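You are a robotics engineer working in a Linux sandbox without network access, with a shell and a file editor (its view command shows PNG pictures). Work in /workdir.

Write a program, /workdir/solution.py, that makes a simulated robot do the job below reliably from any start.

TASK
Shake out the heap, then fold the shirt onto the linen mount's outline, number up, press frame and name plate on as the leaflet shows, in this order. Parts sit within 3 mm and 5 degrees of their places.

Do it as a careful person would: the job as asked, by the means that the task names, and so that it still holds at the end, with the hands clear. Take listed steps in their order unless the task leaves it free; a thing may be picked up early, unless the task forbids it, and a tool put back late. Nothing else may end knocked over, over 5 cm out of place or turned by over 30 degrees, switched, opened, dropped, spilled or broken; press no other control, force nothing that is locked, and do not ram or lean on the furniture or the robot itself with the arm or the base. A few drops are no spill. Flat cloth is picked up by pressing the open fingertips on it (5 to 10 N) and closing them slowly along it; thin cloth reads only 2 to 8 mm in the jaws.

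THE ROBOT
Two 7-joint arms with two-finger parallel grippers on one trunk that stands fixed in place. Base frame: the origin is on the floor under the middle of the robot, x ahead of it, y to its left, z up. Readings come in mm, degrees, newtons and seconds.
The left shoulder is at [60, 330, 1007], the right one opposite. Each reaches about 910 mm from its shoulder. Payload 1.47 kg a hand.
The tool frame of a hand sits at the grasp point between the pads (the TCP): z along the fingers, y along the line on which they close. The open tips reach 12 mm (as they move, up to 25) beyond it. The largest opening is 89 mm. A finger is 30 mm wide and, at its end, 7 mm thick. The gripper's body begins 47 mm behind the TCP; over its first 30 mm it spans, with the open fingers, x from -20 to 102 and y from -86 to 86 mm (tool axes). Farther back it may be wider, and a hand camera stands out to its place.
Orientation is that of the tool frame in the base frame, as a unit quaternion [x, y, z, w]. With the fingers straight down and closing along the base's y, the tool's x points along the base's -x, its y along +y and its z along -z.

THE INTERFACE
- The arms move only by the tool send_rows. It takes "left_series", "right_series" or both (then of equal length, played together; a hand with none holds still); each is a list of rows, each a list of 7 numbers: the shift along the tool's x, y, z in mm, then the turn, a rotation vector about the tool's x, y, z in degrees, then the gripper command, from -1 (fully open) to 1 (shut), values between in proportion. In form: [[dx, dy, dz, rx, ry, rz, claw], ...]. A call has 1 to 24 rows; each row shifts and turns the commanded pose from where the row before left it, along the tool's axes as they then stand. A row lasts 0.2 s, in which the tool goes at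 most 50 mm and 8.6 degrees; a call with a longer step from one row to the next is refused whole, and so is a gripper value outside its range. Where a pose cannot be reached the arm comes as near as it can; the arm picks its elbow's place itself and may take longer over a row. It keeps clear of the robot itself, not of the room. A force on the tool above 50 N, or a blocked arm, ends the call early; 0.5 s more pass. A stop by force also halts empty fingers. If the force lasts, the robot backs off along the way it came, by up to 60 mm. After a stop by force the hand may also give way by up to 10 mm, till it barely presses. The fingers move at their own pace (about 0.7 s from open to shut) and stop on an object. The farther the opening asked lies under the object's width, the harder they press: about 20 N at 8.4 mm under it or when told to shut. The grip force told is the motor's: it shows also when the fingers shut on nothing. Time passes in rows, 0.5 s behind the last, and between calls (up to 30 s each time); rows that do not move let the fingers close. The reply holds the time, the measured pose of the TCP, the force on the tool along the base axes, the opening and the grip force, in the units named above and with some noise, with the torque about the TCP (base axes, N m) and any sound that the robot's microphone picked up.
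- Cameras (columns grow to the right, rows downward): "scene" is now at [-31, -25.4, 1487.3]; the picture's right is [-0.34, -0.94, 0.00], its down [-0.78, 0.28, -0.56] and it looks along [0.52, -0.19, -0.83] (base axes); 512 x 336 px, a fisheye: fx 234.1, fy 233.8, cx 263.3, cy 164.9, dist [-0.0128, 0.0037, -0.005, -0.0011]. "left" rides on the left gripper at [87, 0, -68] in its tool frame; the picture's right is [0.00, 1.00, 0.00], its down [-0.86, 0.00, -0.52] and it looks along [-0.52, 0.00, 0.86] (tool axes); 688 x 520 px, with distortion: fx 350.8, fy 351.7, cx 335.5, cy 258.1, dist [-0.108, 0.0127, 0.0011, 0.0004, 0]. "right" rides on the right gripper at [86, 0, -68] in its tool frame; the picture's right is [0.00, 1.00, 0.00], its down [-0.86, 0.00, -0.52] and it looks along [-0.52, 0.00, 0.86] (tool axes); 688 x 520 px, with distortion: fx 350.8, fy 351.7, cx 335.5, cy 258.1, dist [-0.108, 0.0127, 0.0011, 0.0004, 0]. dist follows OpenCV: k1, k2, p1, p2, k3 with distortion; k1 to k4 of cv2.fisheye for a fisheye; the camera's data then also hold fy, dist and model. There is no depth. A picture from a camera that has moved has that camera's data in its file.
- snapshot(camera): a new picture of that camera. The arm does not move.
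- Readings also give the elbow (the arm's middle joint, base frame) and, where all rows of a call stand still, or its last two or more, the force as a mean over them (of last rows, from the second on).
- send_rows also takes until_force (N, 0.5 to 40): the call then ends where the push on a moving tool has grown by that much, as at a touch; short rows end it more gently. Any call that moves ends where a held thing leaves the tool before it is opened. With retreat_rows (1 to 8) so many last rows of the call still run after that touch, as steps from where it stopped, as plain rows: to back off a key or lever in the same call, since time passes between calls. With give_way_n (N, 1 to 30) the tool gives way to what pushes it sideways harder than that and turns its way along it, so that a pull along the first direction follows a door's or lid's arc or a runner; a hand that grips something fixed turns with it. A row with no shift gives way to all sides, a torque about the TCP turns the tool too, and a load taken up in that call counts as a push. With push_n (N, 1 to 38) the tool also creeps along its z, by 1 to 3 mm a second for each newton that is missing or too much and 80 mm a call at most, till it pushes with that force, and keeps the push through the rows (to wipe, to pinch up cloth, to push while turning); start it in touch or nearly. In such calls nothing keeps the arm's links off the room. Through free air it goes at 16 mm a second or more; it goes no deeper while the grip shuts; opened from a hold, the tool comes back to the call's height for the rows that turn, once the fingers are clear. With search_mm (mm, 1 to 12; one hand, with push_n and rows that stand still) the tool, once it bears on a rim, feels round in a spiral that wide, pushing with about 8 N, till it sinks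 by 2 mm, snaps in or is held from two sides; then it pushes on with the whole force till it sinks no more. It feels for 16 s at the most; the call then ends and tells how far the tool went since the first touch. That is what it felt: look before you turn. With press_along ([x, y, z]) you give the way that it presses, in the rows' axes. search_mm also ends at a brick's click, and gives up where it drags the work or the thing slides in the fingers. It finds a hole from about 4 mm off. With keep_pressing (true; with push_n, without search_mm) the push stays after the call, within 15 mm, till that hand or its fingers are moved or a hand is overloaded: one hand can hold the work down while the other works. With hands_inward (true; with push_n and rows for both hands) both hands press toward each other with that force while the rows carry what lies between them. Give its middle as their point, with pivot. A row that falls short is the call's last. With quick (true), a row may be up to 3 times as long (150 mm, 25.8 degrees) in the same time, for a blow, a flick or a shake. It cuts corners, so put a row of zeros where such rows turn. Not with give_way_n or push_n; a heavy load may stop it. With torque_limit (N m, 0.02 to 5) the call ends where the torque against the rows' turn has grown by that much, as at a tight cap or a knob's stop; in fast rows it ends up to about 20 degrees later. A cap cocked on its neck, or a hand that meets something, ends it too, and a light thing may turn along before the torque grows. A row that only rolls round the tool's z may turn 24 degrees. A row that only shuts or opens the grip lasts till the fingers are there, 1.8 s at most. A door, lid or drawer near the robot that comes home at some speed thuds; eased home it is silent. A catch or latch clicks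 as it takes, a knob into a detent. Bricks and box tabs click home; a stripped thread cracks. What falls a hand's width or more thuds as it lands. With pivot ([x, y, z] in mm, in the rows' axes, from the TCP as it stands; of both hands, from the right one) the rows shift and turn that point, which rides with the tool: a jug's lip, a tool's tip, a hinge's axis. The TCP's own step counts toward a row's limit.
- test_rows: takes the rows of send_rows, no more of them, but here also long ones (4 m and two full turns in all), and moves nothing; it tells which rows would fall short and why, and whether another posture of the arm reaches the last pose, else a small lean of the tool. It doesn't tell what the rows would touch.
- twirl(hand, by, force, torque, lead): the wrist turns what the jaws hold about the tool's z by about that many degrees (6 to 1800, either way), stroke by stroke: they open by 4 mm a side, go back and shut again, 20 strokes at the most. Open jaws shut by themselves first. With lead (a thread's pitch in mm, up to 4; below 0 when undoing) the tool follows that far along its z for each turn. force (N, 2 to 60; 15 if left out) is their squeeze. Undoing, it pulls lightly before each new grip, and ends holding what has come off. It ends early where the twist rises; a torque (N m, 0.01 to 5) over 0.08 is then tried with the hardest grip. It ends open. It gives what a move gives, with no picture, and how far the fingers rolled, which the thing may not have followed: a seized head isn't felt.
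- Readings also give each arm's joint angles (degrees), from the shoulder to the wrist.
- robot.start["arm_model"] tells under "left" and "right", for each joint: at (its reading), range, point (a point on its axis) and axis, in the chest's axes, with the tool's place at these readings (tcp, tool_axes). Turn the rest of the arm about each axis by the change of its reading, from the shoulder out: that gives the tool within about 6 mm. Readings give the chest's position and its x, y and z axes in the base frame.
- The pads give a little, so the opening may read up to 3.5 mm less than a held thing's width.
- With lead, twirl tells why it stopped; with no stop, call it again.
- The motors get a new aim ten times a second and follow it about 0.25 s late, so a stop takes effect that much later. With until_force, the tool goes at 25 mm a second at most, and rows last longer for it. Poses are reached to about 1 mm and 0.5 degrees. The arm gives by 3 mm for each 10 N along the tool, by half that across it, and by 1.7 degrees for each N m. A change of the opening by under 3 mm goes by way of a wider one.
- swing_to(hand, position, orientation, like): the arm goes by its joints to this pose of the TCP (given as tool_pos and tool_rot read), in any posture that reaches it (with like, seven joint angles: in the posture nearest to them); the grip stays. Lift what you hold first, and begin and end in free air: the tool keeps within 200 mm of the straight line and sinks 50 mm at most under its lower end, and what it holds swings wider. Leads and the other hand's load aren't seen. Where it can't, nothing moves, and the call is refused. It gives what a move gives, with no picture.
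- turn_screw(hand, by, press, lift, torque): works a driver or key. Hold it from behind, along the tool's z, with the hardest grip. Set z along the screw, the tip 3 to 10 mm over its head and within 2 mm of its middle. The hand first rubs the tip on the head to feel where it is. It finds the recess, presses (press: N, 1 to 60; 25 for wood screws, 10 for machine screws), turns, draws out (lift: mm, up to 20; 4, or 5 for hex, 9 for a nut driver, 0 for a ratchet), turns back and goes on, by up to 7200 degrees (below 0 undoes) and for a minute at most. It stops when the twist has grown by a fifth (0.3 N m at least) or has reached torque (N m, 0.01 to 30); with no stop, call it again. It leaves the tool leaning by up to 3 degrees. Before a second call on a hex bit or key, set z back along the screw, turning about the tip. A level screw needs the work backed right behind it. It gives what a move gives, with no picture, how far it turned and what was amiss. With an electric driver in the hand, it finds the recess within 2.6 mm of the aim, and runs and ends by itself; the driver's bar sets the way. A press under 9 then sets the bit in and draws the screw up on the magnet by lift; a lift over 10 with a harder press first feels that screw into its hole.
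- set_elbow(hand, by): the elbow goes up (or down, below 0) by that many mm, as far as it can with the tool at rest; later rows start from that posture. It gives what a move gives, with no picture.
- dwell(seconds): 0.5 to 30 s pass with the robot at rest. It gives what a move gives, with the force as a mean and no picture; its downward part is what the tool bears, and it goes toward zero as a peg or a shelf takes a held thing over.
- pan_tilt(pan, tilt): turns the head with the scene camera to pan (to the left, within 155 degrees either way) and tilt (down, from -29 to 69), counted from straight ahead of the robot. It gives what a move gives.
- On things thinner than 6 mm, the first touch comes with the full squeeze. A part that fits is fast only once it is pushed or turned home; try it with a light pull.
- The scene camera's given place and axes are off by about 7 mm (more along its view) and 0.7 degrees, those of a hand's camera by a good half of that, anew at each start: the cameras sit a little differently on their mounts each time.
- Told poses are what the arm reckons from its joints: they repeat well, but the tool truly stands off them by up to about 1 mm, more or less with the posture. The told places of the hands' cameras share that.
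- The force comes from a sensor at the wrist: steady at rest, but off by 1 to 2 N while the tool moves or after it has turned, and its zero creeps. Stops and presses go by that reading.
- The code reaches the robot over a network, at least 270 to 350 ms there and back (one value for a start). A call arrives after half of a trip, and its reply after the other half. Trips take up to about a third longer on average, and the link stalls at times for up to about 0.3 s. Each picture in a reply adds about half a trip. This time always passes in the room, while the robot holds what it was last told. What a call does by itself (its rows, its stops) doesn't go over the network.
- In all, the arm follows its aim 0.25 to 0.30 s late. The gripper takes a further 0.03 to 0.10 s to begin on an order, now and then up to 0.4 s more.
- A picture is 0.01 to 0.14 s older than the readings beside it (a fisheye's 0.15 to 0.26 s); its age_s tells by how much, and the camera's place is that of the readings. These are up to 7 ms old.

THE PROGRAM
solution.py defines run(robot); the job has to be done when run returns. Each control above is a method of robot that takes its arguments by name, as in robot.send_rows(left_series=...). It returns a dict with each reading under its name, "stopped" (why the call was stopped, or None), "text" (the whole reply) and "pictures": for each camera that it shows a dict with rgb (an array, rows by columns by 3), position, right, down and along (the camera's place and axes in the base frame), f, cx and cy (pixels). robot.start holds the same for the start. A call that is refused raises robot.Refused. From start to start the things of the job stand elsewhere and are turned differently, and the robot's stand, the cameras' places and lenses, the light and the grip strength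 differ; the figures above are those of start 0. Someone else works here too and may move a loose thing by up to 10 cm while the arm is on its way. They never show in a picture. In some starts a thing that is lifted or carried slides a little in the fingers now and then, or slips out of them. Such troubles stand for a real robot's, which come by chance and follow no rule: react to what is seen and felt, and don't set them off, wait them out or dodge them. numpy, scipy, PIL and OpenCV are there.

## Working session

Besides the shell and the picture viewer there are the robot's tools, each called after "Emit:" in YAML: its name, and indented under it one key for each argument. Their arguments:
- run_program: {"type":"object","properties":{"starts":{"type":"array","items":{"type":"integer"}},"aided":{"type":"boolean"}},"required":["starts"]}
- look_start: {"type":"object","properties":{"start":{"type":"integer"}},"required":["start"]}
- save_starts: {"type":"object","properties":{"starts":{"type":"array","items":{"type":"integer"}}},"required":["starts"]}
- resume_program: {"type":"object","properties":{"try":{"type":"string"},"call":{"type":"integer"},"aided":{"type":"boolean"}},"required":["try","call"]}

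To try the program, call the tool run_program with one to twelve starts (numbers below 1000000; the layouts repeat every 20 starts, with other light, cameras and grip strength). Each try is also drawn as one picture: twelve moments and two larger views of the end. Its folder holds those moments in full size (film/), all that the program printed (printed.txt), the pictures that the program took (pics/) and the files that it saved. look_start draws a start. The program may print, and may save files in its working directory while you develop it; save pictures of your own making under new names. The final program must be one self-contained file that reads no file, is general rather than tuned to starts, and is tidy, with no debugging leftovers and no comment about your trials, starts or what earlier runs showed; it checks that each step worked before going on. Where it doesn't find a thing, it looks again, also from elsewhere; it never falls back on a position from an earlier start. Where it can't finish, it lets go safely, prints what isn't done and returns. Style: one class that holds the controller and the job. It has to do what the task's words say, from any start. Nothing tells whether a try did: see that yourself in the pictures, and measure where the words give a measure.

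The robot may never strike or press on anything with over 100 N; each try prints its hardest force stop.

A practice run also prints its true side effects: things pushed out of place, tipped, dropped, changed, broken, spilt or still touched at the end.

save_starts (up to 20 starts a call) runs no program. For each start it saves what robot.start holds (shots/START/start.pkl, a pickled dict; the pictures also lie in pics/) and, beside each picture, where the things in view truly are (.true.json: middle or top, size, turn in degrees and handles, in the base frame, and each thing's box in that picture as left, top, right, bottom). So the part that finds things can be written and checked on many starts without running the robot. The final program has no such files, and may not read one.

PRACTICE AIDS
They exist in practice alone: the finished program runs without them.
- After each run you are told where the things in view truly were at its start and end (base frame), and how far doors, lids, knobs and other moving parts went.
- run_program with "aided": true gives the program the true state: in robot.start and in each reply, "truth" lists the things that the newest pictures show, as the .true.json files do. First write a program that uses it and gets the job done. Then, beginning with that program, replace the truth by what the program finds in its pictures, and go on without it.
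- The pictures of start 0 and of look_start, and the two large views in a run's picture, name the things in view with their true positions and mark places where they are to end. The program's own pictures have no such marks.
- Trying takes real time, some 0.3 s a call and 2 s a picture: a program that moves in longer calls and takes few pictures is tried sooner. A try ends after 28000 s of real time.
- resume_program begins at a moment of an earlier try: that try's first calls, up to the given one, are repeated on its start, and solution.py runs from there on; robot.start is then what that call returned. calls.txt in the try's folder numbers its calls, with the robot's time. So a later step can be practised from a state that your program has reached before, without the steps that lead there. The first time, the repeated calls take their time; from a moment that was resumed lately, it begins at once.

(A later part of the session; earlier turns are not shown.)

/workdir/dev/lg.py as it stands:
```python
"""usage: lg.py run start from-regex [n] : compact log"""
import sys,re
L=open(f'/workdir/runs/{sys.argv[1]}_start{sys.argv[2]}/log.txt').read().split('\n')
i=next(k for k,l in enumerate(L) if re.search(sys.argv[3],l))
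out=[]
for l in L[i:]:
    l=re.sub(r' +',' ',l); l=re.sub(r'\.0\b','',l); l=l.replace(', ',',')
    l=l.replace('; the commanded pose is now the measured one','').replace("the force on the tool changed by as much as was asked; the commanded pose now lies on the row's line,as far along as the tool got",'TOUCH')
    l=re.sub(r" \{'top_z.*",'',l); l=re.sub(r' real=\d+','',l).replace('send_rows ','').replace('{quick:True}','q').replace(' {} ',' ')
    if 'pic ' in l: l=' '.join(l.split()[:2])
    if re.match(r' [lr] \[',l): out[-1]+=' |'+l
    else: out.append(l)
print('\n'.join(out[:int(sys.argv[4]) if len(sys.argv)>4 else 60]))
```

Emit:
run_program:
  starts: [72,73,74,75,76,77,78,79,80,81,82,83]
  aided: true

```text
start 72: the program ran to its end; ended at 506 s after 273 calls; force stops 0; side effects: none; picture: runs/016_start72/film.png
truly, at the start (base frame, mm): blue team shirt middle [399.0, -93.0, 770.0], its own corners (two of the hem, then the upper outer ends) [[329.0, -101.0, 742.0], [383.0, -95.0, 741.0], [435.0, -195.0, 741.0], [339.0, -18.0, 741.0]], the middle of its top edge [484.0, -119.0, 744.0], 20% lying open; glazed box frame middle [410.0, -483.0, 787.0], turned -88.0 degrees; name plate middle [236.0, -491.0, 757.0], turned -88.0 degrees; linen mount middle [380.0, 249.0, 759.0], turned -90.0 degrees; mounting pad middle [380.0, 249.0, 749.0], turned -90.0 degrees
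truly, at the end (base frame, mm): blue team shirt middle [679.0, 261.0, 770.0], its own corners (two of the hem, then the upper outer ends) [[626.0, 232.0, 746.0], [658.0, 251.0, 780.0], [705.0, 195.0, 741.0], [633.0, 252.0, 741.0]], the middle of its top edge [706.0, 263.0, 742.0], 17% lying open; glazed box frame middle [381.0, 252.0, 800.0], turned -92.0 degrees; name plate middle [245.0, 255.0, 841.0], turned -92.0 degrees; linen mount middle [375.0, 251.0, 759.0], turned -91.0 degrees; box frame board middle [379.0, -484.0, 748.0], turned -88.0 degrees; mounting pad middle [375.0, 250.0, 749.0], turned -91.0 degrees
plate None

start 73: the program ran to its end; ended at 543 s after 271 calls; force stops 1, the hardest at 50 N; side effects: none; picture: runs/016_start73/film.png
truly, at the start (base frame, mm): blue team shirt middle [399.0, -193.0, 770.0], its own corners (two of the hem, then the upper outer ends) [[329.0, -201.0, 742.0], [383.0, -195.0, 741.0], [435.0, -295.0, 741.0], [339.0, -118.0, 741.0]], the middle of its top edge [484.0, -219.0, 744.0], 20% lying open; glazed box frame middle [414.0, -506.0, 787.0], turned -85.0 degrees; name plate middle [240.0, -520.0, 757.0], turned -85.0 degrees; linen mount middle [380.0, 149.0, 759.0], turned -90.0 degrees; mounting pad middle [380.0, 149.0, 749.0], turned -90.0 degrees; box frame board middle [383.0, -508.0, 748.0], turned -85.0 degrees
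truly, at the end (base frame, mm): blue team shirt middle [679.0, 173.0, 770.0], its own corners (two of the hem, then the upper outer ends) [[627.0, 124.0, 757.0], [685.0, 139.0, 754.0], [704.0, 110.0, 741.0], [624.0, 147.0, 741.0]], the middle of its top edge [691.0, 239.0, 744.0], 18% lying open; glazed box frame middle [378.0, 149.0, 796.0], turned -90.0 degrees; name plate middle [241.0, 150.0, 832.0], turned -90.0 degrees; box frame board middle [380.0, -508.0, 748.0], turned -86.0 degrees; linen mount middle [378.0, 149.0, 759.0], turned -90.0 degrees; mounting pad middle [379.0, 149.0, 749.0], turned -90.0 degrees
plate the fingers missed the name plate

start 74: the program ran to its end; ended at 687 s after 339 calls; force stops 0; side effects: none; picture: runs/016_start74/film.png
truly, at the start (base frame, mm): blue team shirt middle [398.0, -193.0, 770.0], its own corners (two of the hem, then the upper outer ends) [[329.0, -201.0, 742.0], [383.0, -195.0, 741.0], [435.0, -295.0, 741.0], [339.0, -118.0, 741.0]], the middle of its top edge [484.0, -220.0, 744.0], 20% lying open; glazed box frame middle [410.0, -510.0, 787.0], turned -96.0 degrees; name plate middle [237.0, -493.0, 757.0], turned -96.0 degrees; linen mount middle [380.0, 149.0, 759.0], turned -90.0 degrees; mounting pad middle [380.0, 149.0, 749.0], turned -90.0 degrees
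truly, at the end (base frame, mm): blue team shirt middle [669.0, 182.0, 770.0], its own corners (two of the hem, then the upper outer ends) [[633.0, 125.0, 742.0], [694.0, 163.0, 750.0], [717.0, 167.0, 741.0], [627.0, 156.0, 741.0]], the middle of its top edge [672.0, 244.0, 741.0], 17% lying open; glazed box frame middle [378.0, 150.0, 796.0], turned -91.0 degrees; name plate middle [268.0, 154.0, 826.0], turned -91.0 degrees; box frame board middle [379.0, -507.0, 748.0], turned -96.0 degrees; linen mount middle [378.0, 150.0, 759.0], turned -91.0 degrees; mounting pad middle [378.0, 149.0, 749.0], turned -90.0 degrees
plate None

start 75: the program ran to its end; ended at 782 s after 372 calls; force stops 0; side effects: none; picture: runs/016_start75/film.png
truly, at the start (base frame, mm): blue team shirt middle [398.0, -93.0, 770.0], its own corners (two of the hem, then the upper outer ends) [[329.0, -101.0, 742.0], [383.0, -95.0, 741.0], [435.0, -195.0, 741.0], [339.0, -18.0, 741.0]], the middle of its top edge [484.0, -120.0, 744.0], 20% lying open; glazed box frame middle [406.0, -470.0, 787.0], turned -88.0 degrees; name plate middle [232.0, -477.0, 757.0], turned -88.0 degrees; linen mount middle [380.0, 249.0, 759.0], turned -90.0 degrees; mounting pad middle [380.0, 249.0, 749.0], turned -90.0 degrees; box frame board middle [375.0, -471.0, 748.0], turned -88.0 degrees
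truly, at the end (base frame, mm): blue team shirt middle [672.0, 274.0, 771.0], its own corners (two of the hem, then the upper outer ends) [[646.0, 219.0, 752.0], [692.0, 244.0, 761.0], [709.0, 245.0, 741.0], [639.0, 228.0, 741.0]], the middle of its top edge [686.0, 342.0, 742.0], 17% lying open; glazed box frame middle [384.0, 250.0, 796.0], turned -90.0 degrees; name plate middle [247.0, 250.0, 834.0], turned -91.0 degrees; box frame board middle [376.0, -471.0, 748.0], turned -88.0 degrees; linen mount middle [384.0, 250.0, 759.0], turned -90.0 degrees; mounting pad middle [383.0, 249.0, 749.0], turned -90.0 degrees
plate None

start 76: the program ran to its end; ended at 344 s after 150 calls; force stops 0; side effects: none; picture: runs/016_start76/film.png
truly, at the start (base frame, mm): blue team shirt middle [381.0, -19.0, 770.0], its own corners (two of the hem, then the upper outer ends) [[451.0, -11.0, 742.0], [397.0, -17.0, 741.0], [345.0, 83.0, 741.0], [441.0, -94.0, 741.0]], the middle of its top edge [296.0, 8.0, 744.0], 20% lying open; glazed box frame middle [421.0, -325.0, 787.0], turned -97.0 degrees; name plate middle [248.0, -303.0, 757.0], turned -97.0 degrees; box frame board middle [390.0, -321.0, 748.0], turned -97.0 degrees; linen mount middle [380.0, 349.0, 759.0], turned -90.0 degrees; mounting pad middle [380.0, 349.0, 749.0], turned -90.0 degrees
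truly, at the end (base frame, mm): blue team shirt middle [697.0, 359.0, 771.0], its own corners (two of the hem, then the upper outer ends) [[761.0, 399.0, 741.0], [712.0, 368.0, 753.0], [652.0, 428.0, 741.0], [735.0, 377.0, 741.0]], the middle of its top edge [660.0, 344.0, 749.0], 15% lying open; glazed box frame middle [385.0, 351.0, 796.0], turned -90.0 degrees; name plate middle [354.0, -155.0, 748.0], turned -95.0 degrees; linen mount middle [385.0, 351.0, 759.0], turned -90.0 degrees; box frame board middle [388.0, -321.0, 748.0], turned -97.0 degrees; mounting pad middle [384.0, 350.0, 749.0], turned -90.0 degrees
plate the fingers missed the name plate

start 77: the program ran to its end; ended at 596 s after 296 calls; force stops 0; side effects: none; picture: runs/016_start77/film.png
truly, at the start (base frame, mm): blue team shirt middle [398.0, -93.0, 770.0], its own corners (two of the hem, then the upper outer ends) [[329.0, -101.0, 742.0], [383.0, -95.0, 741.0], [435.0, -195.0, 741.0], [339.0, -18.0, 741.0]], the middle of its top edge [484.0, -120.0, 744.0], 20% lying open; glazed box frame middle [406.0, -473.0, 787.0], turned -88.0 degrees; name plate middle [232.0, -478.0, 757.0], turned -88.0 degrees; linen mount middle [380.0, 249.0, 759.0], turned -90.0 degrees; mounting pad middle [380.0, 249.0, 749.0], turned -90.0 degrees
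truly, at the end (base frame, mm): blue team shirt middle [691.0, 273.0, 772.0], its own corners (two of the hem, then the upper outer ends) [[657.0, 232.0, 742.0], [697.0, 249.0, 768.0], [701.0, 225.0, 741.0], [611.0, 252.0, 741.0]], the middle of its top edge [697.0, 325.0, 743.0], 18% lying open; glazed box frame middle [381.0, 250.0, 796.0], turned -90.0 degrees; name plate middle [243.0, 249.0, 834.0], turned -90.0 degrees; linen mount middle [381.0, 250.0, 759.0], turned -90.0 degrees; box frame board middle [374.0, -474.0, 748.0], turned -88.0 degrees; mounting pad middle [381.0, 249.0, 749.0], turned -90.0 degrees
plate None

start 78: the program ran to its end; ended at 517 s after 258 calls; force stops 0; side effects: none; picture: runs/016_start78/film.png
truly, at the start (base frame, mm): blue team shirt middle [399.0, -93.0, 770.0], its own corners (two of the hem, then the upper outer ends) [[329.0, -101.0, 742.0], [383.0, -95.0, 741.0], [435.0, -195.0, 741.0], [339.0, -18.0, 741.0]], the middle of its top edge [484.0, -119.0, 744.0], 20% lying open; glazed box frame middle [409.0, -459.0, 787.0], turned -87.0 degrees; name plate middle [235.0, -467.0, 757.0], turned -87.0 degrees; linen mount middle [380.0, 249.0, 759.0], turned -90.0 degrees; mounting pad middle [380.0, 249.0, 749.0], turned -90.0 degrees
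truly, at the end (base frame, mm): blue team shirt middle [675.0, 262.0, 769.0], its own corners (two of the hem, then the upper outer ends) [[626.0, 220.0, 746.0], [659.0, 257.0, 757.0], [716.0, 197.0, 741.0], [624.0, 246.0, 741.0]], the middle of its top edge [697.0, 269.0, 744.0], 18% lying open; glazed box frame middle [381.0, 250.0, 796.0], turned -90.0 degrees; name plate middle [243.0, 250.0, 834.0], turned -89.0 degrees; box frame board middle [377.0, -460.0, 748.0], turned -87.0 degrees; linen mount middle [381.0, 250.0, 759.0], turned -90.0 degrees; mounting pad middle [380.0, 249.0, 749.0], turned -90.0 degrees
plate None

start 79: the program ran to its end; ended at 530 s after 252 calls; force stops 0; side effects: none; picture: runs/016_start79/film.png
truly, at the start (base frame, mm): blue team shirt middle [382.0, -218.0, 770.0], its own corners (two of the hem, then the upper outer ends) [[452.0, -211.0, 742.0], [397.0, -217.0, 741.0], [345.0, -117.0, 741.0], [441.0, -294.0, 741.0]], the middle of its top edge [296.0, -192.0, 744.0], 20% lying open; glazed box frame middle [407.0, -532.0, 787.0], turned -96.0 degrees; name plate middle [234.0, -513.0, 757.0], turned -96.0 degrees; linen mount middle [380.0, 149.0, 759.0], turned -90.0 degrees; mounting pad middle [380.0, 149.0, 749.0], turned -90.0 degrees; box frame board middle [376.0, -529.0, 748.0], turned -96.0 degrees
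truly, at the end (base frame, mm): blue team shirt middle [701.0, 164.0, 771.0], its own corners (two of the hem, then the upper outer ends) [[757.0, 207.0, 750.0], [709.0, 174.0, 754.0], [644.0, 225.0, 741.0], [734.0, 184.0, 741.0]], the middle of its top edge [668.0, 151.0, 742.0], 16% lying open; glazed box frame middle [380.0, 149.0, 796.0], turned -90.0 degrees; name plate middle [243.0, 150.0, 832.0], turned -90.0 degrees; box frame board middle [375.0, -528.0, 748.0], turned -96.0 degrees; linen mount middle [380.0, 149.0, 759.0], turned -90.0 degrees; mounting pad middle [380.0, 149.0, 749.0], turned -90.0 degrees
plate None

start 80: the program ran to its end; ended at 602 s after 290 calls; force stops 0; side effects: none; picture: runs/016_start80/film.png
truly, at the start (base frame, mm): blue team shirt middle [399.0, -93.0, 770.0], its own corners (two of the hem, then the upper outer ends) [[329.0, -101.0, 742.0], [383.0, -95.0, 741.0], [435.0, -195.0, 741.0], [339.0, -18.0, 741.0]], the middle of its top edge [484.0, -119.0, 744.0], 20% lying open; glazed box frame middle [412.0, -461.0, 787.0], turned -92.0 degrees; name plate middle [238.0, -453.0, 757.0], turned -92.0 degrees; linen mount middle [380.0, 249.0, 759.0], turned -90.0 degrees; mounting pad middle [380.0, 249.0, 749.0], turned -90.0 degrees; box frame board middle [381.0, -460.0, 748.0], turned -92.0 degrees
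truly, at the end (base frame, mm): blue team shirt middle [680.0, 276.0, 772.0], its own corners (two of the hem, then the upper outer ends) [[665.0, 224.0, 750.0], [668.0, 251.0, 763.0], [706.0, 228.0, 741.0], [615.0, 248.0, 741.0]], the middle of its top edge [700.0, 330.0, 743.0], 17% lying open; glazed box frame middle [381.0, 250.0, 796.0], turned -90.0 degrees; name plate middle [243.0, 250.0, 834.0], turned -91.0 degrees; box frame board middle [381.0, -460.0, 748.0], turned -92.0 degrees; linen mount middle [381.0, 250.0, 759.0], turned -90.0 degrees; mounting pad middle [380.0, 249.0, 749.0], turned -90.0 degrees
plate None

start 81: the program ran to its end; ended at 555 s after 271 calls; force stops 0; side effects: none; picture: runs/016_start81/film.png
truly, at the start (base frame, mm): blue team shirt middle [398.0, -93.0, 770.0], its own corners (two of the hem, then the upper outer ends) [[329.0, -101.0, 742.0], [383.0, -95.0, 741.0], [435.0, -195.0, 741.0], [339.0, -18.0, 741.0]], the middle of its top edge [484.0, -120.0, 744.0], 20% lying open; glazed box frame middle [415.0, -471.0, 787.0], turned -90.0 degrees; name plate middle [240.0, -470.0, 757.0], turned -90.0 degrees; linen mount middle [380.0, 249.0, 759.0], turned -90.0 degrees; mounting pad middle [380.0, 249.0, 749.0], turned -90.0 degrees
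truly, at the end (base frame, mm): blue team shirt middle [675.0, 264.0, 769.0], its own corners (two of the hem, then the upper outer ends) [[631.0, 214.0, 742.0], [659.0, 257.0, 755.0], [720.0, 202.0, 741.0], [624.0, 249.0, 741.0]], the middle of its top edge [696.0, 275.0, 744.0], 17% lying open; glazed box frame middle [381.0, 249.0, 796.0], turned -90.0 degrees; name plate middle [244.0, 249.0, 834.0], turned -90.0 degrees; linen mount middle [381.0, 249.0, 759.0], turned -90.0 degrees; box frame board middle [383.0, -471.0, 748.0], turned -90.0 degrees; mounting pad middle [381.0, 249.0, 749.0], turned -90.0 degrees
plate None

start 82: the program ran to its end; ended at 623 s after 306 calls; force stops 0; side effects: none; picture: runs/016_start82/film.png
truly, at the start (base frame, mm): blue team shirt middle [381.0, -119.0, 770.0], its own corners (two of the hem, then the upper outer ends) [[451.0, -111.0, 742.0], [397.0, -117.0, 741.0], [345.0, -17.0, 741.0], [441.0, -194.0, 741.0]], the middle of its top edge [296.0, -92.0, 744.0], 20% lying open; glazed box frame middle [423.0, -459.0, 787.0], turned -92.0 degrees; name plate middle [249.0, -451.0, 757.0], turned -92.0 degrees
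truly, at the end (base frame, mm): blue team shirt middle [697.0, 261.0, 770.0], its own corners (two of the hem, then the upper outer ends) [[739.0, 308.0, 741.0], [709.0, 267.0, 761.0], [641.0, 325.0, 741.0], [733.0, 262.0, 741.0]], the middle of its top edge [662.0, 249.0, 746.0], 17% lying open; glazed box frame middle [381.0, 250.0, 796.0], turned -90.0 degrees; name plate middle [244.0, 250.0, 834.0], turned -90.0 degrees; box frame board middle [393.0, -457.0, 748.0], turned -93.0 degrees; linen mount middle [381.0, 250.0, 759.0], turned -90.0 degrees; mounting pad middle [381.0, 249.0, 749.0], turned -90.0 degrees
plate None

start 83: the program ran to its end; ended at 658 s after 317 calls; force stops 0; side effects: none; picture: runs/016_start83/film.png
truly, at the start (base frame, mm): blue team shirt middle [398.0, -93.0, 770.0], its own corners (two of the hem, then the upper outer ends) [[329.0, -101.0, 742.0], [383.0, -95.0, 741.0], [435.0, -195.0, 741.0], [339.0, -18.0, 741.0]], the middle of its top edge [484.0, -120.0, 744.0], 20% lying open; glazed box frame middle [411.0, -470.0, 787.0], turned -85.0 degrees; name plate middle [237.0, -486.0, 757.0], turned -85.0 degrees; linen mount middle [380.0, 249.0, 759.0], turned -90.0 degrees; mounting pad middle [380.0, 249.0, 749.0], turned -90.0 degrees
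truly, at the end (base frame, mm): blue team shirt middle [675.0, 262.0, 769.0], its own corners (two of the hem, then the upper outer ends) [[619.0, 230.0, 742.0], [654.0, 253.0, 780.0], [707.0, 204.0, 741.0], [628.0, 265.0, 741.0]], the middle of its top edge [700.0, 266.0, 745.0], 17% lying open; glazed box frame middle [381.0, 249.0, 796.0], turned -90.0 degrees; name plate middle [244.0, 250.0, 834.0], turned -90.0 degrees; box frame board middle [379.0, -472.0, 748.0], turned -85.0 degrees; linen mount middle [381.0, 249.0, 759.0], turned -90.0 degrees; mounting pad middle [381.0, 249.0, 749.0], turned -90.0 degrees
plate None
```

```bash
cd /workdir; for s in 72 73 74 75 76 77 78 79 80 81 82 83; do echo == $s; grep -E "^RAMP|^ +! (fit_plate|fit_frame)|^DROP|roll_plate\(" runs/016_start$s/log.txt | sed -e "s/np.float64//g" -e "s/, '')/)/g" -e "s/('touch'),* *//" -e 's/ | [^)]*//g' -e 's/  */ /g' | cut -c1-170; done | head -230
```

```text
== 72
RAMP inserted right False
RAMP grip [(10, 'snap')] up to 30
RAMP glass after press [] up to 20
RAMP top again [] up to 10
RAMP pull [((-0.2), -0.1), ((-0.2), -1.8), ((0.6), -5.3), ((1.7), -8.7), ((3.0), -8.9), ((4.5), -8.4), ((4.0), -8.6), ((5.0), -8.7)]
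RAMP back 
RAMP glass after pull [] up to 20
RAMP top [] up to 30
RAMP glass after press [] up to 20
RAMP top again [] up to 10
RAMP pull [((-0.1), 0.1), ((-0.1), -1.5), ((4.3), 0.3, 'pop')]
RAMP back 
RAMP glass after pull [] up to 20
RAMP fast snap [-1.1, -3.9, 9.4]
RAMP glass after press [] up to 20
RAMP top again [] up to 10
RAMP pull [((0.3), -0.1), ((0.3), 0.0), ((2.4), -1.2, 'pop')]
RAMP back 
RAMP glass after pull [] up to 20
RAMP hold snap [-1.2, -3.4, 7.4]
RAMP glass after press [] up to 20
RAMP top again [] up to 10
RAMP pull [((0.6), 0.2), ((0.6), -2.0), ((0.6), -3.5), ((5.2), 0.9, 'pop')]
RAMP back 
RAMP glass after pull [] up to 20
== 73
RAMP inserted right snap True
RAMP glass at first [] up to 20
RAMP top [(12, 'pop')] up to 12
RAMP glass after press [('touch', 'snap')] up to touch
RAMP top again [(10, 'pop')] up to 10
RAMP pull [((0.2), -0.2), ((2.0), 0.0, 'pop')]
RAMP back 
RAMP glass after pull [] up to 20
RAMP fast snap [-1.9, -3.5, 10.4]
RAMP glass after press [] up to 20
RAMP top again [(10, 'pop')] up to 10
RAMP pull [((1.0), 0.0), ((0.9), -0.7), ((1.3), -1.9), ((1.5), -1.9), ((2.8), -1.7), ((4.9), -0.2), ((4.2), -0.5), ((5.2), 0.2)]
RAMP back 
RAMP glass after pull [] up to 20
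RAMP hold snap [-0.6, -1.2, 4.6]
RAMP glass after press [] up to 20
RAMP top again [] up to 10
RAMP pull [((-0.4), 0.1, 'snap'), ((3.3), 0.7, 'pop')]
RAMP back 
RAMP glass after pull [] up to 20
 ! fit_plate: stopped in row 3 (right hand): the force on the tool passed its limit at 50 N (the readings are from after the stop); the commanded pose is now the measured
 ! fit_plate: the fingers missed the name plate
 ! fit_plate: the fingers missed the name plate
== 74
DROP None
 > roll_plate(751.0,180) 
 > roll_plate(751.0,90.0) 
RAMP inserted right snap True
RAMP glass at first [] up to 20
RAMP fast pop [0.0, -0.9, 1.9]
RAMP glass after press [(3, 'snap')] up to 3
RAMP top again [] up to 10
RAMP pull [((-0.3), 0.2), ((-0.3), -2.4), ((3.0), -1.8, 'pop')]
RAMP back 
RAMP glass after pull [] up to 20
RAMP hold snap [-0.3, -1.1, 4.3]
RAMP glass after press [] up to 20
RAMP top again [] up to 10
RAMP pull [((0.8), 0.6), ((0.7), 0.5), ((0.7), -1.0), ((2.6), -2.2), ((3.8), -0.3), ((3.7), -0.5), ((4.9), -0.5), ((4.9), -0.4)]
RAMP back 
RAMP glass after pull [] up to 20
RAMP grip [(6, 'snap')] up to 30
RAMP glass after press [] up to 20
RAMP top again [(3, 'snap')] up to 3
RAMP pull [((0.2), 0.1), ((1.2), -0.4), ((2.2), -0.4), ((2.2), -0.6), ((3.0), -0.5), ((4.1), -0.6), ((4.1), -0.5), ((4.9), -0.4)]
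RAMP back 
RAMP glass after pull [] up to 20
RAMP top [] up to 30
RAMP glass after press [] up to 20
RAMP top again [] up to 10
RAMP pull [((0.8), 0.0), ((0.7), 0.0), ((1.8), -0.1), ((2.9), 0.0), ((2.8), -0.1), ((4.2), 0.1), ((4.1), 0.0), ((5.5), 0.0)]
RAMP back 
RAMP glass after pull [] up to 20
== 75
DROP None
 > roll_plate(751.0,-38.0) 
 ! fit_plate: stopped in row 5 (right hand): the held thing left the tool; the commanded pose is now the measured one
 > roll_plate(751.0,-38.0) 
 > roll_plate(751.0,-38.0) 
 ! fit_plate: stopped in row 10 (right hand): the held thing left the tool; the commanded pose is now the measured one
 > roll_plate(751.0,180) 
 > roll_plate(751.0,90.0) 
RAMP inserted right False
RAMP hold snap [-1.1, -3.9, 8.3]
RAMP glass after press [] up to 20
RAMP top again [] up to 10
RAMP pull [((0.0), 0.1), ((0.0), -1.3), ((4.7), 0.4, 'pop')]
RAMP back 
RAMP glass after pull [] up to 20
RAMP grip [(3, 'snap'), (12, 'pop'), ('off', 'pop')] up to 12
RAMP glass after press [('touch', 'snap')] up to touch
RAMP top again [] up to 10
RAMP pull [((1.4), 2.1), ((1.4), 2.5), ((1.4), 2.4), ((1.4), 0.2), ((1.4), -1.9), ((1.4), -4.7), ((8.0), -0.5, 'pop')]
RAMP back 
RAMP glass after pull [] up to 20
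RAMP top [(2, 'snap'), (12, 'pop')] up to 12
RAMP glass after press [('touch', 'snap')] up to touch
RAMP top again [(10, 'pop')] up to 10
RAMP pull [((-0.1), -1.4), ((4.4), 1.5, 'pop')]
RAMP back 
RAMP glass after pull [] up to 20
RAMP fast snap [-1.5, -4.0, 8.9]
RAMP glass after press [] up to 20
RAMP top again [(10, 'pop')] up to 10
RAMP pull [((0.9), -0.4), ((0.9), -0.2), ((1.7), -0.9), ((1.9), -0.8), ((4.2), -0.2), ((3.0), -0.1), ((4.2), -0.4), ((5.2), -0.5)]
RAMP back 
RAMP glass after pull [] up to 20
== 76
DROP None
 > roll_plate(751.0,90.0) 
 ! fit_plate: the fingers missed the name plate
 > roll_plate(751.0,90.0) 
 ! fit_plate: the fingers missed the name plate
 > roll_plate(751.0,90.0) 
 ! fit_plate: the fingers missed the name plate
== 77
DROP None
 > roll_plate(751.0,38.0) 
RAMP inserted right snap True
RAMP glass at first [] up to 20
RAMP top [(12, 'pop')] up to 12
RAMP glass after press [('touch', 'snap')] up to touch
RAMP top again [(10, 'pop')] up to 10
RAMP pull [((0.1), 0.1), ((0.1), -3.1), ((3.2), -0.7, 'pop')]
RAMP back 
RAMP glass after pull [] up to 20
RAMP fast snap [-1.0, -3.0, 6.5]
RAMP glass after press [] up to 20
RAMP top again [(10, 'pop')] up to 10
RAMP pull [((0.8), 0.1), ((0.8), 0.1), ((1.1), -1.4, 'pop')]
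RAMP back 
RAMP glass after pull [] up to 20
RAMP hold [-0.9, -3.8, 8.6]
RAMP glass after press [] up to 20
RAMP top again [] up to 10
RAMP pull [((-0.3), 0.2), ((2.7), -0.4, 'pop')]
RAMP back 
RAMP glass after pull [] up to 20
RAMP grip [(4, 'snap'), (12, 'pop'), ('off', 'pop')] up to 12
RAMP glass after press [] up to 20
RAMP top again [] up to 10
RAMP pull [((0.5), -0.1), ((0.5), -1.3), ((2.7), -0.4, 'pop')]
RAMP back 
RAMP glass after pull [] up to 20
== 78
RAMP inserted right snap True
RAMP glass at first [] up to 20
RAMP fast [-1.9, -5.4, 10.5]
RAMP glass after press [] up to 20
RAMP top again [(10, 'pop')] up to 10
RAMP pull [((0.1), -0.2), ((0.1), -3.0), ((0.1), -4.5), ((5.5), -0.3, 'pop')]
RAMP back 
RAMP glass after pull [] up to 20
RAMP hold snap [-1.2, -3.7, 8.0]
RAMP glass after press [] up to 20
RAMP top again [] up to 10
RAMP pull [((-0.2), -0.2), ((-0.1), -2.7), ((4.1), -0.4, 'pop')]
RAMP back 
RAMP glass after pull [] up to 20
RAMP grip [(3, 'snap'), (12, 'pop'), ('off', 'pop')] up to 12
RAMP glass after press [('touch', 'snap')] up to touch
RAMP top again [(10, 'pop')] up to 10
RAMP pull [((0.4), 0.0), ((0.4), -1.8), ((0.4), -4.9), ((5.4), -0.5, 'pop')]
RAMP back 
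RAMP glass after pull [] up to 20
RAMP top [(2, 'snap'), (12, 'pop')] up to 12
RAMP glass after press [('touch', 'snap')] up to touch
RAMP top again [(10, 'pop')] up to 10
RAMP pull [((0.4), 0.0), ((0.4), -1.6), ((0.4), -2.9), ((4.7), -0.7, 'pop')]
RAMP back 
RAMP glass after pull [] up to 20
== 79
RAMP inserted right snap True
RAMP glass at first [] up to 20
RAMP hold [-2.5, -5.5, 13.3]
RAMP glass after press [] up to 20
RAMP top again [] up to 10
RAMP pull [((-0.1), 0.2), ((-0.1), -1.8), ((4.6), 0.2, 'pop')]
RAMP back 
RAMP glass after pull [] up to 20
RAMP grip [(2, 'snap'), (12, 'pop'), ('off', 'pop')] up to 12
RAMP glass after press [('touch', 'snap')] up to touch
RAMP top again [] up to 10
RAMP pull [((0.2), 0.0), ((0.2), -1.7), ((3.6), -0.7, 'pop')]
RAMP back 
RAMP glass after pull [] up to 20
RAMP top [(4, 'snap'), (12, 'pop')] up to 12
RAMP glass after press [(3, 'snap')] up to 3
RAMP top again [(10, 'pop')] up to 10
RAMP pull [((0.2), 0.0), ((0.1), -0.8, 'snap'), ((2.9), -1.3, 'pop')]
RAMP back 
RAMP glass after pull [] up to 20
RAMP fast snap, pop [-1.8, -3.5, 9.8]
RAMP glass after press [('touch', 'snap')] up to touch
RAMP top again [(10, 'pop')] up to 10
RAMP pull [((0.3), -0.1), ((0.4), -1.4, 'pop')]
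RAMP back snap
RAMP glass after pull [] up to 20
== 80
DROP None
 > roll_plate(751.0,-38.0) 
RAMP inserted right snap True
RAMP glass at first [] up to 20
RAMP grip [(12, 'pop'), ('off', 'pop')] up to 12
RAMP glass after press [] up to 20
RAMP top again [] up to 10
RAMP pull [((0.6), 0.0), ((0.7), -1.6), ((0.8), -4.6), ((6.0), 2.2, 'pop')]
RAMP back snap
RAMP glass after pull [] up to 20
RAMP top [(12, 'pop')] up to 12
RAMP glass after press [('touch', 'snap')] up to touch
RAMP top again [(10, 'pop')] up to 10
RAMP pull [((0.5), -0.1, 'pop')]
RAMP back 
RAMP glass after pull [] up to 20
RAMP fast pop [0.2, 0.0, 0.7]
RAMP glass after press [('touch', 'snap')] up to touch
RAMP top again [] up to 10
RAMP pull [((0.3), 0.2), ((0.3), -2.4), ((3.7), -0.6, 'pop')]
RAMP back 
RAMP glass after pull [] up to 20
RAMP hold snap [-1.0, -3.5, 8.1]
RAMP glass after press [] up to 20
```

```bash
cd /workdir; python3 dev/lg.py 016 72 "> seat_frame" 50 | cut -c1-260 | grep -v swing_to | sed -e 's/ q\[[^]]*\] el\[[^]]*\]//g'; echo; python3 dev/lg.py 016 76 "> roll_plate" 14 | cut -c1-260;  grep -B8 -m1 "> roll_plate" runs/016_start76/log.txt | cut -c1-150
```

```text
 > seat_frame({left:[-60,116.5],right:[60,-116.5]},{left:846,right:846}) 
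 #67 4 t=149.8 | l [321,367,865] h-0 l0 r0 e[1.3,0.5,-0.7] F[0.3,0.9,-2.5] g17.9/28 | r [440,132,865] h-0 l0 r0 e[1.2,-0.3,-1.3] F[-0.1,-0.9,-2.1] g17.9/28
 #68 11 {until_force:6} t=153.2 | l [320,366,846] h-0 l0 r0 e[0.2,0.1,2.2] F[0,0.2,-4] g17.9/29 | r [439,132,846] h-0 l0 r0 e[0.2,-0.2,1.9] F[-0.1,-0.1,-4.6] g17.9/28
 TEXT heard: snap | stopped in row 11 (right hand): TOUCH
 > open_up((left,right)) 
 > find_frame() 
 > locate((frame,(291,251),<lambda>,16,0.1),92,([379.1,249.4,-0.2],(400,249.4),(400,74.4),(400,-100.6),(400,-275.6),(400,-450.6),(400,-625.6))) 
 #69 7 t=156 | l [319,366,970] h-0 l0 r-0 e[-0.6,-0.1,0.2] F[-0.2,0.2,-0.6] g44.8/0 | r [438,132,970] h-0 l-0 r0 e[-0.4,-0.4,-0.1] F[0.1,0,-0.4] g44.8/0
 #71 2 t=161.1 | r [399,-458,1121] h-90 l0 r0 e[-1.4,-0,0.6] F[0.1,0,-0.3] g88.8/0
 #73 2 t=163.7 | l [318,249,1140] h0 l-18 r0 e[0.6,0,-0.9] F[0.2,0,0.1] g88.8/0
pic p074_find_frame_l
 true glazed box frame [380,249,796] 0 0 [760,832]
 true name plate [236,-491,757] 2 0 [751,763]
 true box frame board [379,-485,748] 2 0 [740,757]
 true linen mount [380,249,759] 0 0 [752,767]
 < locate = ([379.1,248.7,-0.5],93.6)
RESULT None
 > fit_plate() 
 > stand_plate() 
 > examine_plate() 
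 > find_plate() 
pic p077_find_plate_r
 true glazed box frame [380,249,796] 0 0 [760,832]
 true name plate [236,-491,757] 2 0 [751,763]
 true box frame board [379,-485,748] 2 0 [740,757]
 true linen mount [380,249,759] 0 0 [752,767]
 < find_plate = 751
 #80 2 t=179.6 | r [236,-490,940] h93 l-30 r0 e[-0.1,0,0] F[0,0.2,0] g59.5/0
 #81 5 t=181.5 | r [235,-490,840] h93 l-30 r0 e[-0.6,-0.3,0.4] F[-0.1,0.2,0] g59.5/0
pic p082_examine_plate_r
 true glazed box frame [380,249,796] 0 0 [760,832]
 true name plate [236,-491,757] 2 0 [751,763]
 true box frame board [379,-485,748] 2 0 [740,757]
 true linen mount [380,249,759] 0 0 [752,767]
 < examine_plate = (right,751,0)
 < stand_plate = (right,751)
 > pick_plate(right,751) 
 #83 4 t=183.7 | r [236,-491,800] h93 l-30 r0 e[-0.2,-0.5,0.1] F[0,0,-0.1] g35.5/0
 #84 13 {until_force:2.5} t=186.4 | r [237,-490,780] h93 l-30 r0 e[1.3,-0,17.8] F[0.1,0.3,1.2] g35.5/0
 TEXT stopped in row 9 (right hand): TOUCH
 #85 10 t=190.1 | r [236,-490,786] h93 l-30 r0 e[-0.7,0,0.5] F[-1.3,0.6,3.6] g16/28
 > carry_plate(right,751,[242.1,249.9,-0.5]) 
 #86 4 t=191.7 | r [237,-490,797] h93 l-30 r0 e[0,0.1,-0.7] F[-0.1,-0.2,-0.5] g16/28
 #87 20 t=196.6 | r [332,21,798] h90 l-30 r0 e[-0.3,0.8,0.1] F[0.1,-0.2,-0.5] g16/29

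 > roll_plate(751,90) 
 #101 2 t=231.4 | r [362,-145,929] h85 l-30 r0 e[0.1,-0.3,-0.9] F[-0.7,0.2,-0.3] g60/0 q[9,-28,9,155,43,50,-96] el[-34,-337,1289]
 #102 swing_to 0 {hand:right} t=236 | r [400,-379,1120] h85 l-30 r0 e[38.3,-234,190.2] F[-0.5,-0.1,-0.2] g60/0 q[-12,-25,2,116,1,89,81] el[-15,-312,1295]
 #103 2 t=237.3 | r [400,-378,1120] h-90 l0 r0 e[0,0,0.1] F[-0.3,0.1,0] g88.7/0 q[-12,-25,3,116,1,89,81] el[-13,-313,1295]
 #104 swing_to 0 {hand:right} t=239.7 | r [375,-149,926] h-90 l0 r0 e[-25.4,229.4,-194.2] F[-0.8,-0.4,0] g88.7/0 q[19,0,3,123,12,80,23] el[109,-309,1300]
 #105 2 t=241 | r [376,-149,926] h-5 l25 r0 e[0.6,-0.1,0.3] F[-0.8,0.2,-0.2] g76/0 q[19,0,3,122,12,80,23] el[110,-309,1300]
 #106 7 t=243.3 | r [376,-149,796] h-5 l25 r0 e[0.7,-0.2,0.5] F[0.1,-0.4,0] g76/0 q[24,13,0,130,13,59,20] el[169,-282,1280]
 #107 15 {until_force:2.5} t=246.2 | r [376,-149,772] h-5 l25 r0 e[0.4,-0.4,21.5] F[-0.3,0.5,0.9] g76.4/0 q[24,17,0,131,14,56,19] el[183,-276,1273]
 TEXT stopped in row 10 (right hand): TOUCH
 #108 7 t=249.4 | r [377,-149,777] h-5 l25 r1 e[1.7,0.2,1.6] F[1.8,1.7,4.9] g0/22 q[24,16,0,131,14,56,19] el[179,-278,1275]
 ! roll_plate: the fingers missed the name plate
 ! stand_plate: the fingers missed the name plate
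 ! fit_plate: the fingers missed the name plate
 > set_down() 
      #99 send_rows 5 {} t=229.4 real=623
         r [361, -145, 840] h85 l-30 r0 e[-0.6, 0.0, 0.2] F[-0.3, 0.0, 0.2] g60.0/0 q[13, -14, 9, 159, 57, 35, -111] el[39, -326, 1304]
      pic p100_examine_plate_r [[761, 399, 741], [712, 368, 753], [652, 428, 741], [735, 377, 741], [660, 344, 749]] {'top_z': 832.0, 'lies_open': 0.1
        true glazed box frame [385.0, 351.0, 796.0] 0.0 0 [760.0, 832.0]
        true name plate [359.0, -150.0, 748.0] -5.0 90 [740.0, 756.0]
        true box frame board [388.0, -320.0, 748.0] -7.0 0 [740.0, 757.0]
        true linen mount [385.0, 351.0, 759.0] 0.0 0 [752.0, 767.0]
   < examine_plate = (right,751.0,90.0)
   > roll_plate(751.0,90.0) 
```

```bash
cd /workdir; for s in 72 73 74 75 76 77 78 79 80 81 82 83; do echo == $s; awk '/> seat_frame/,/> open_up/' runs/016_start$s/log.txt | grep -E "#[0-9]|heard" | sed -e 's/ *#[0-9]* send_rows//' -e 's/ t=.*//' -e 's/ *TEXT//' -e 's/|.*//' | tr '\n' ' ' | cut -c1-260; echo;  awk '/> seat_plate/,/RAMP inserted/' runs/016_start$s/log.txt | grep -E "search_mm|heard|since the first|true name|true glazed|< aim|! " | sed -e 's/  */ /g' -e 's/| stopped.*//' | cut -c1-110 | head -12| tr '\n' ' '; echo; done
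```

```text
== 72
 4 {}  11 {until_force:6}  heard: snap  

 true glazed box frame [380.0, 249.0, 796.0] 0.0 0 [760.0, 832.0]  true name plate [283.0, 206.0, 849.0] 0.0 0 [843.0, 855.0]  < aim_plate = [241.8, 249.0, -0.9] 
== 73
 4 {}  11 {until_force:6}  heard: snap  

 true glazed box frame [380.0, 149.0, 796.0] 0.0 0 [760.0, 832.0]  true name plate [279.0, 108.0, 849.0] 0.0 0 [843.0, 855.0]  < aim_plate = [245.0, 147.4, -0.6]  #94 send_rows 3 {push_n:5,search_mm:4,press_along:(-0.5,0.0,0.9)} t=218.0 real=515  TEXT the right tool went since the first touch: [-2.6, -0.1, -5.4] | heard: snap  
== 74
 4 {}  11 {until_force:6}  heard: snap  

 true glazed box frame [380.0, 150.0, 796.0] 0.0 0 [760.0, 832.0]  true name plate [284.0, 100.0, 848.0] 1.0 2 [842.0, 854.0]  < aim_plate = [243.1, 154.2, -1.4]  #147 send_rows 3 {push_n:8,search_mm:4,press_along:(-0.5,0.0,0.9)} t=353.7 real=677  TEXT the right tool went since the first touch: [-0.8, -2.2, -5.8] | heard: snap  
== 75
 4 {}  11 {until_force:6}  3 {push_n:4}  3 {push_n:4}  heard: snap 

 true glazed box frame [383.0, 249.0, 796.0] 0.0 0 [760.0, 832.0]  true name plate [286.0, 205.0, 847.0] -1.0 1 [841.0, 853.0]  < aim_plate = [245.6, 251.0, -0.4] 
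== 76
 4 {}  11 {until_force:6}  3 {push_n:4}  3 {push_n:4}  3 {push_n:4}  heard: snap 


== 77
 4 {}  11 {until_force:6}  5 {push_n:12}  heard: snap 

 true glazed box frame [381.0, 249.0, 796.0] 0.0 0 [760.0, 832.0]  true name plate [283.0, 204.0, 849.0] 1.0 4 [842.0, 855.0]  < aim_plate = [245.6, 250.1, 0.5]  #129 send_rows 3 {push_n:8,search_mm:4,press_along:(-0.5,0.0,0.9)} t=298.8 real=576  TEXT the right tool went since the first touch: [-0.8, -1.3, -6.2] | heard: snap  
== 78
 4 {}  11 {until_force:6}  heard: snap  

 true glazed box frame [380.0, 250.0, 796.0] 0.0 0 [760.0, 832.0]  true name plate [282.0, 204.0, 851.0] 0.0 1 [845.0, 857.0]  < aim_plate = [242.4, 250.9, 0.2]  #91 send_rows 3 {push_n:3,search_mm:4,press_along:(-0.5,0.0,0.9)} t=213.5 real=584  TEXT the right tool went since the first touch: [-0.3, -1.7, -5.5] | heard: snap  
== 79
 4 {}  11 {until_force:6}  heard: snap  

 true glazed box frame [380.0, 149.0, 796.0] 0.0 0 [760.0, 832.0]  true name plate [283.0, 104.0, 847.0] 0.0 0 [841.0, 853.0]  < aim_plate = [241.9, 149.5, -0.1]  #92 send_rows 3 {push_n:5,search_mm:4,press_along:(-0.5,0.0,0.9)} t=225.4 real=591  TEXT the right tool went since the first touch: [2.2, -1.8, -5.3] | heard: snap  
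== 80
 4 {}  11 {until_force:6}  heard: snap  

 true glazed box frame [379.0, 249.0, 796.0] 0.0 0 [760.0, 832.0]  true name plate [282.0, 203.0, 847.0] 0.0 3 [841.0, 853.0]  < aim_plate = [242.3, 250.7, 0.2]  #126 send_rows 3 {push_n:8,search_mm:4,press_along:(-0.5,0.0,0.9)} t=302.1 real=584  TEXT the right tool went since the first touch: [0.0, -0.4, -1.1] | heard: snap  
== 81
 4 {}  11 {until_force:6}  heard: snap  

 true glazed box frame [380.0, 250.0, 796.0] 0.0 0 [760.0, 832.0]  true name plate [282.0, 206.0, 849.0] 0.0 7 [839.0, 859.0]  < aim_plate = [242.9, 249.6, -1.1]  #107 send_rows 3 {push_n:3,search_mm:4,press_along:(-0.5,-0.0,0.9)} t=256.4 real=547  TEXT the right tool went since the first touch: [0.0, -1.8, -3.5]  
== 82
 4 {}  11 {until_force:6}  heard: snap  

 true glazed box frame [380.0, 249.0, 796.0] 0.0 0 [760.0, 832.0]  true name plate [284.0, 205.0, 849.0] 0.0 1 [843.0, 855.0]  < aim_plate = [241.0, 248.0, -0.4] 
== 83
 4 {}  11 {until_force:6}  heard: snap  

 true glazed box frame [380.0, 248.0, 796.0] 0.0 0 [760.0, 832.0]  true name plate [285.0, 201.0, 847.0] 0.0 5 [841.0, 853.0]  < aim_plate = [243.3, 250.3, -0.1]  TEXT heard: snap  
```

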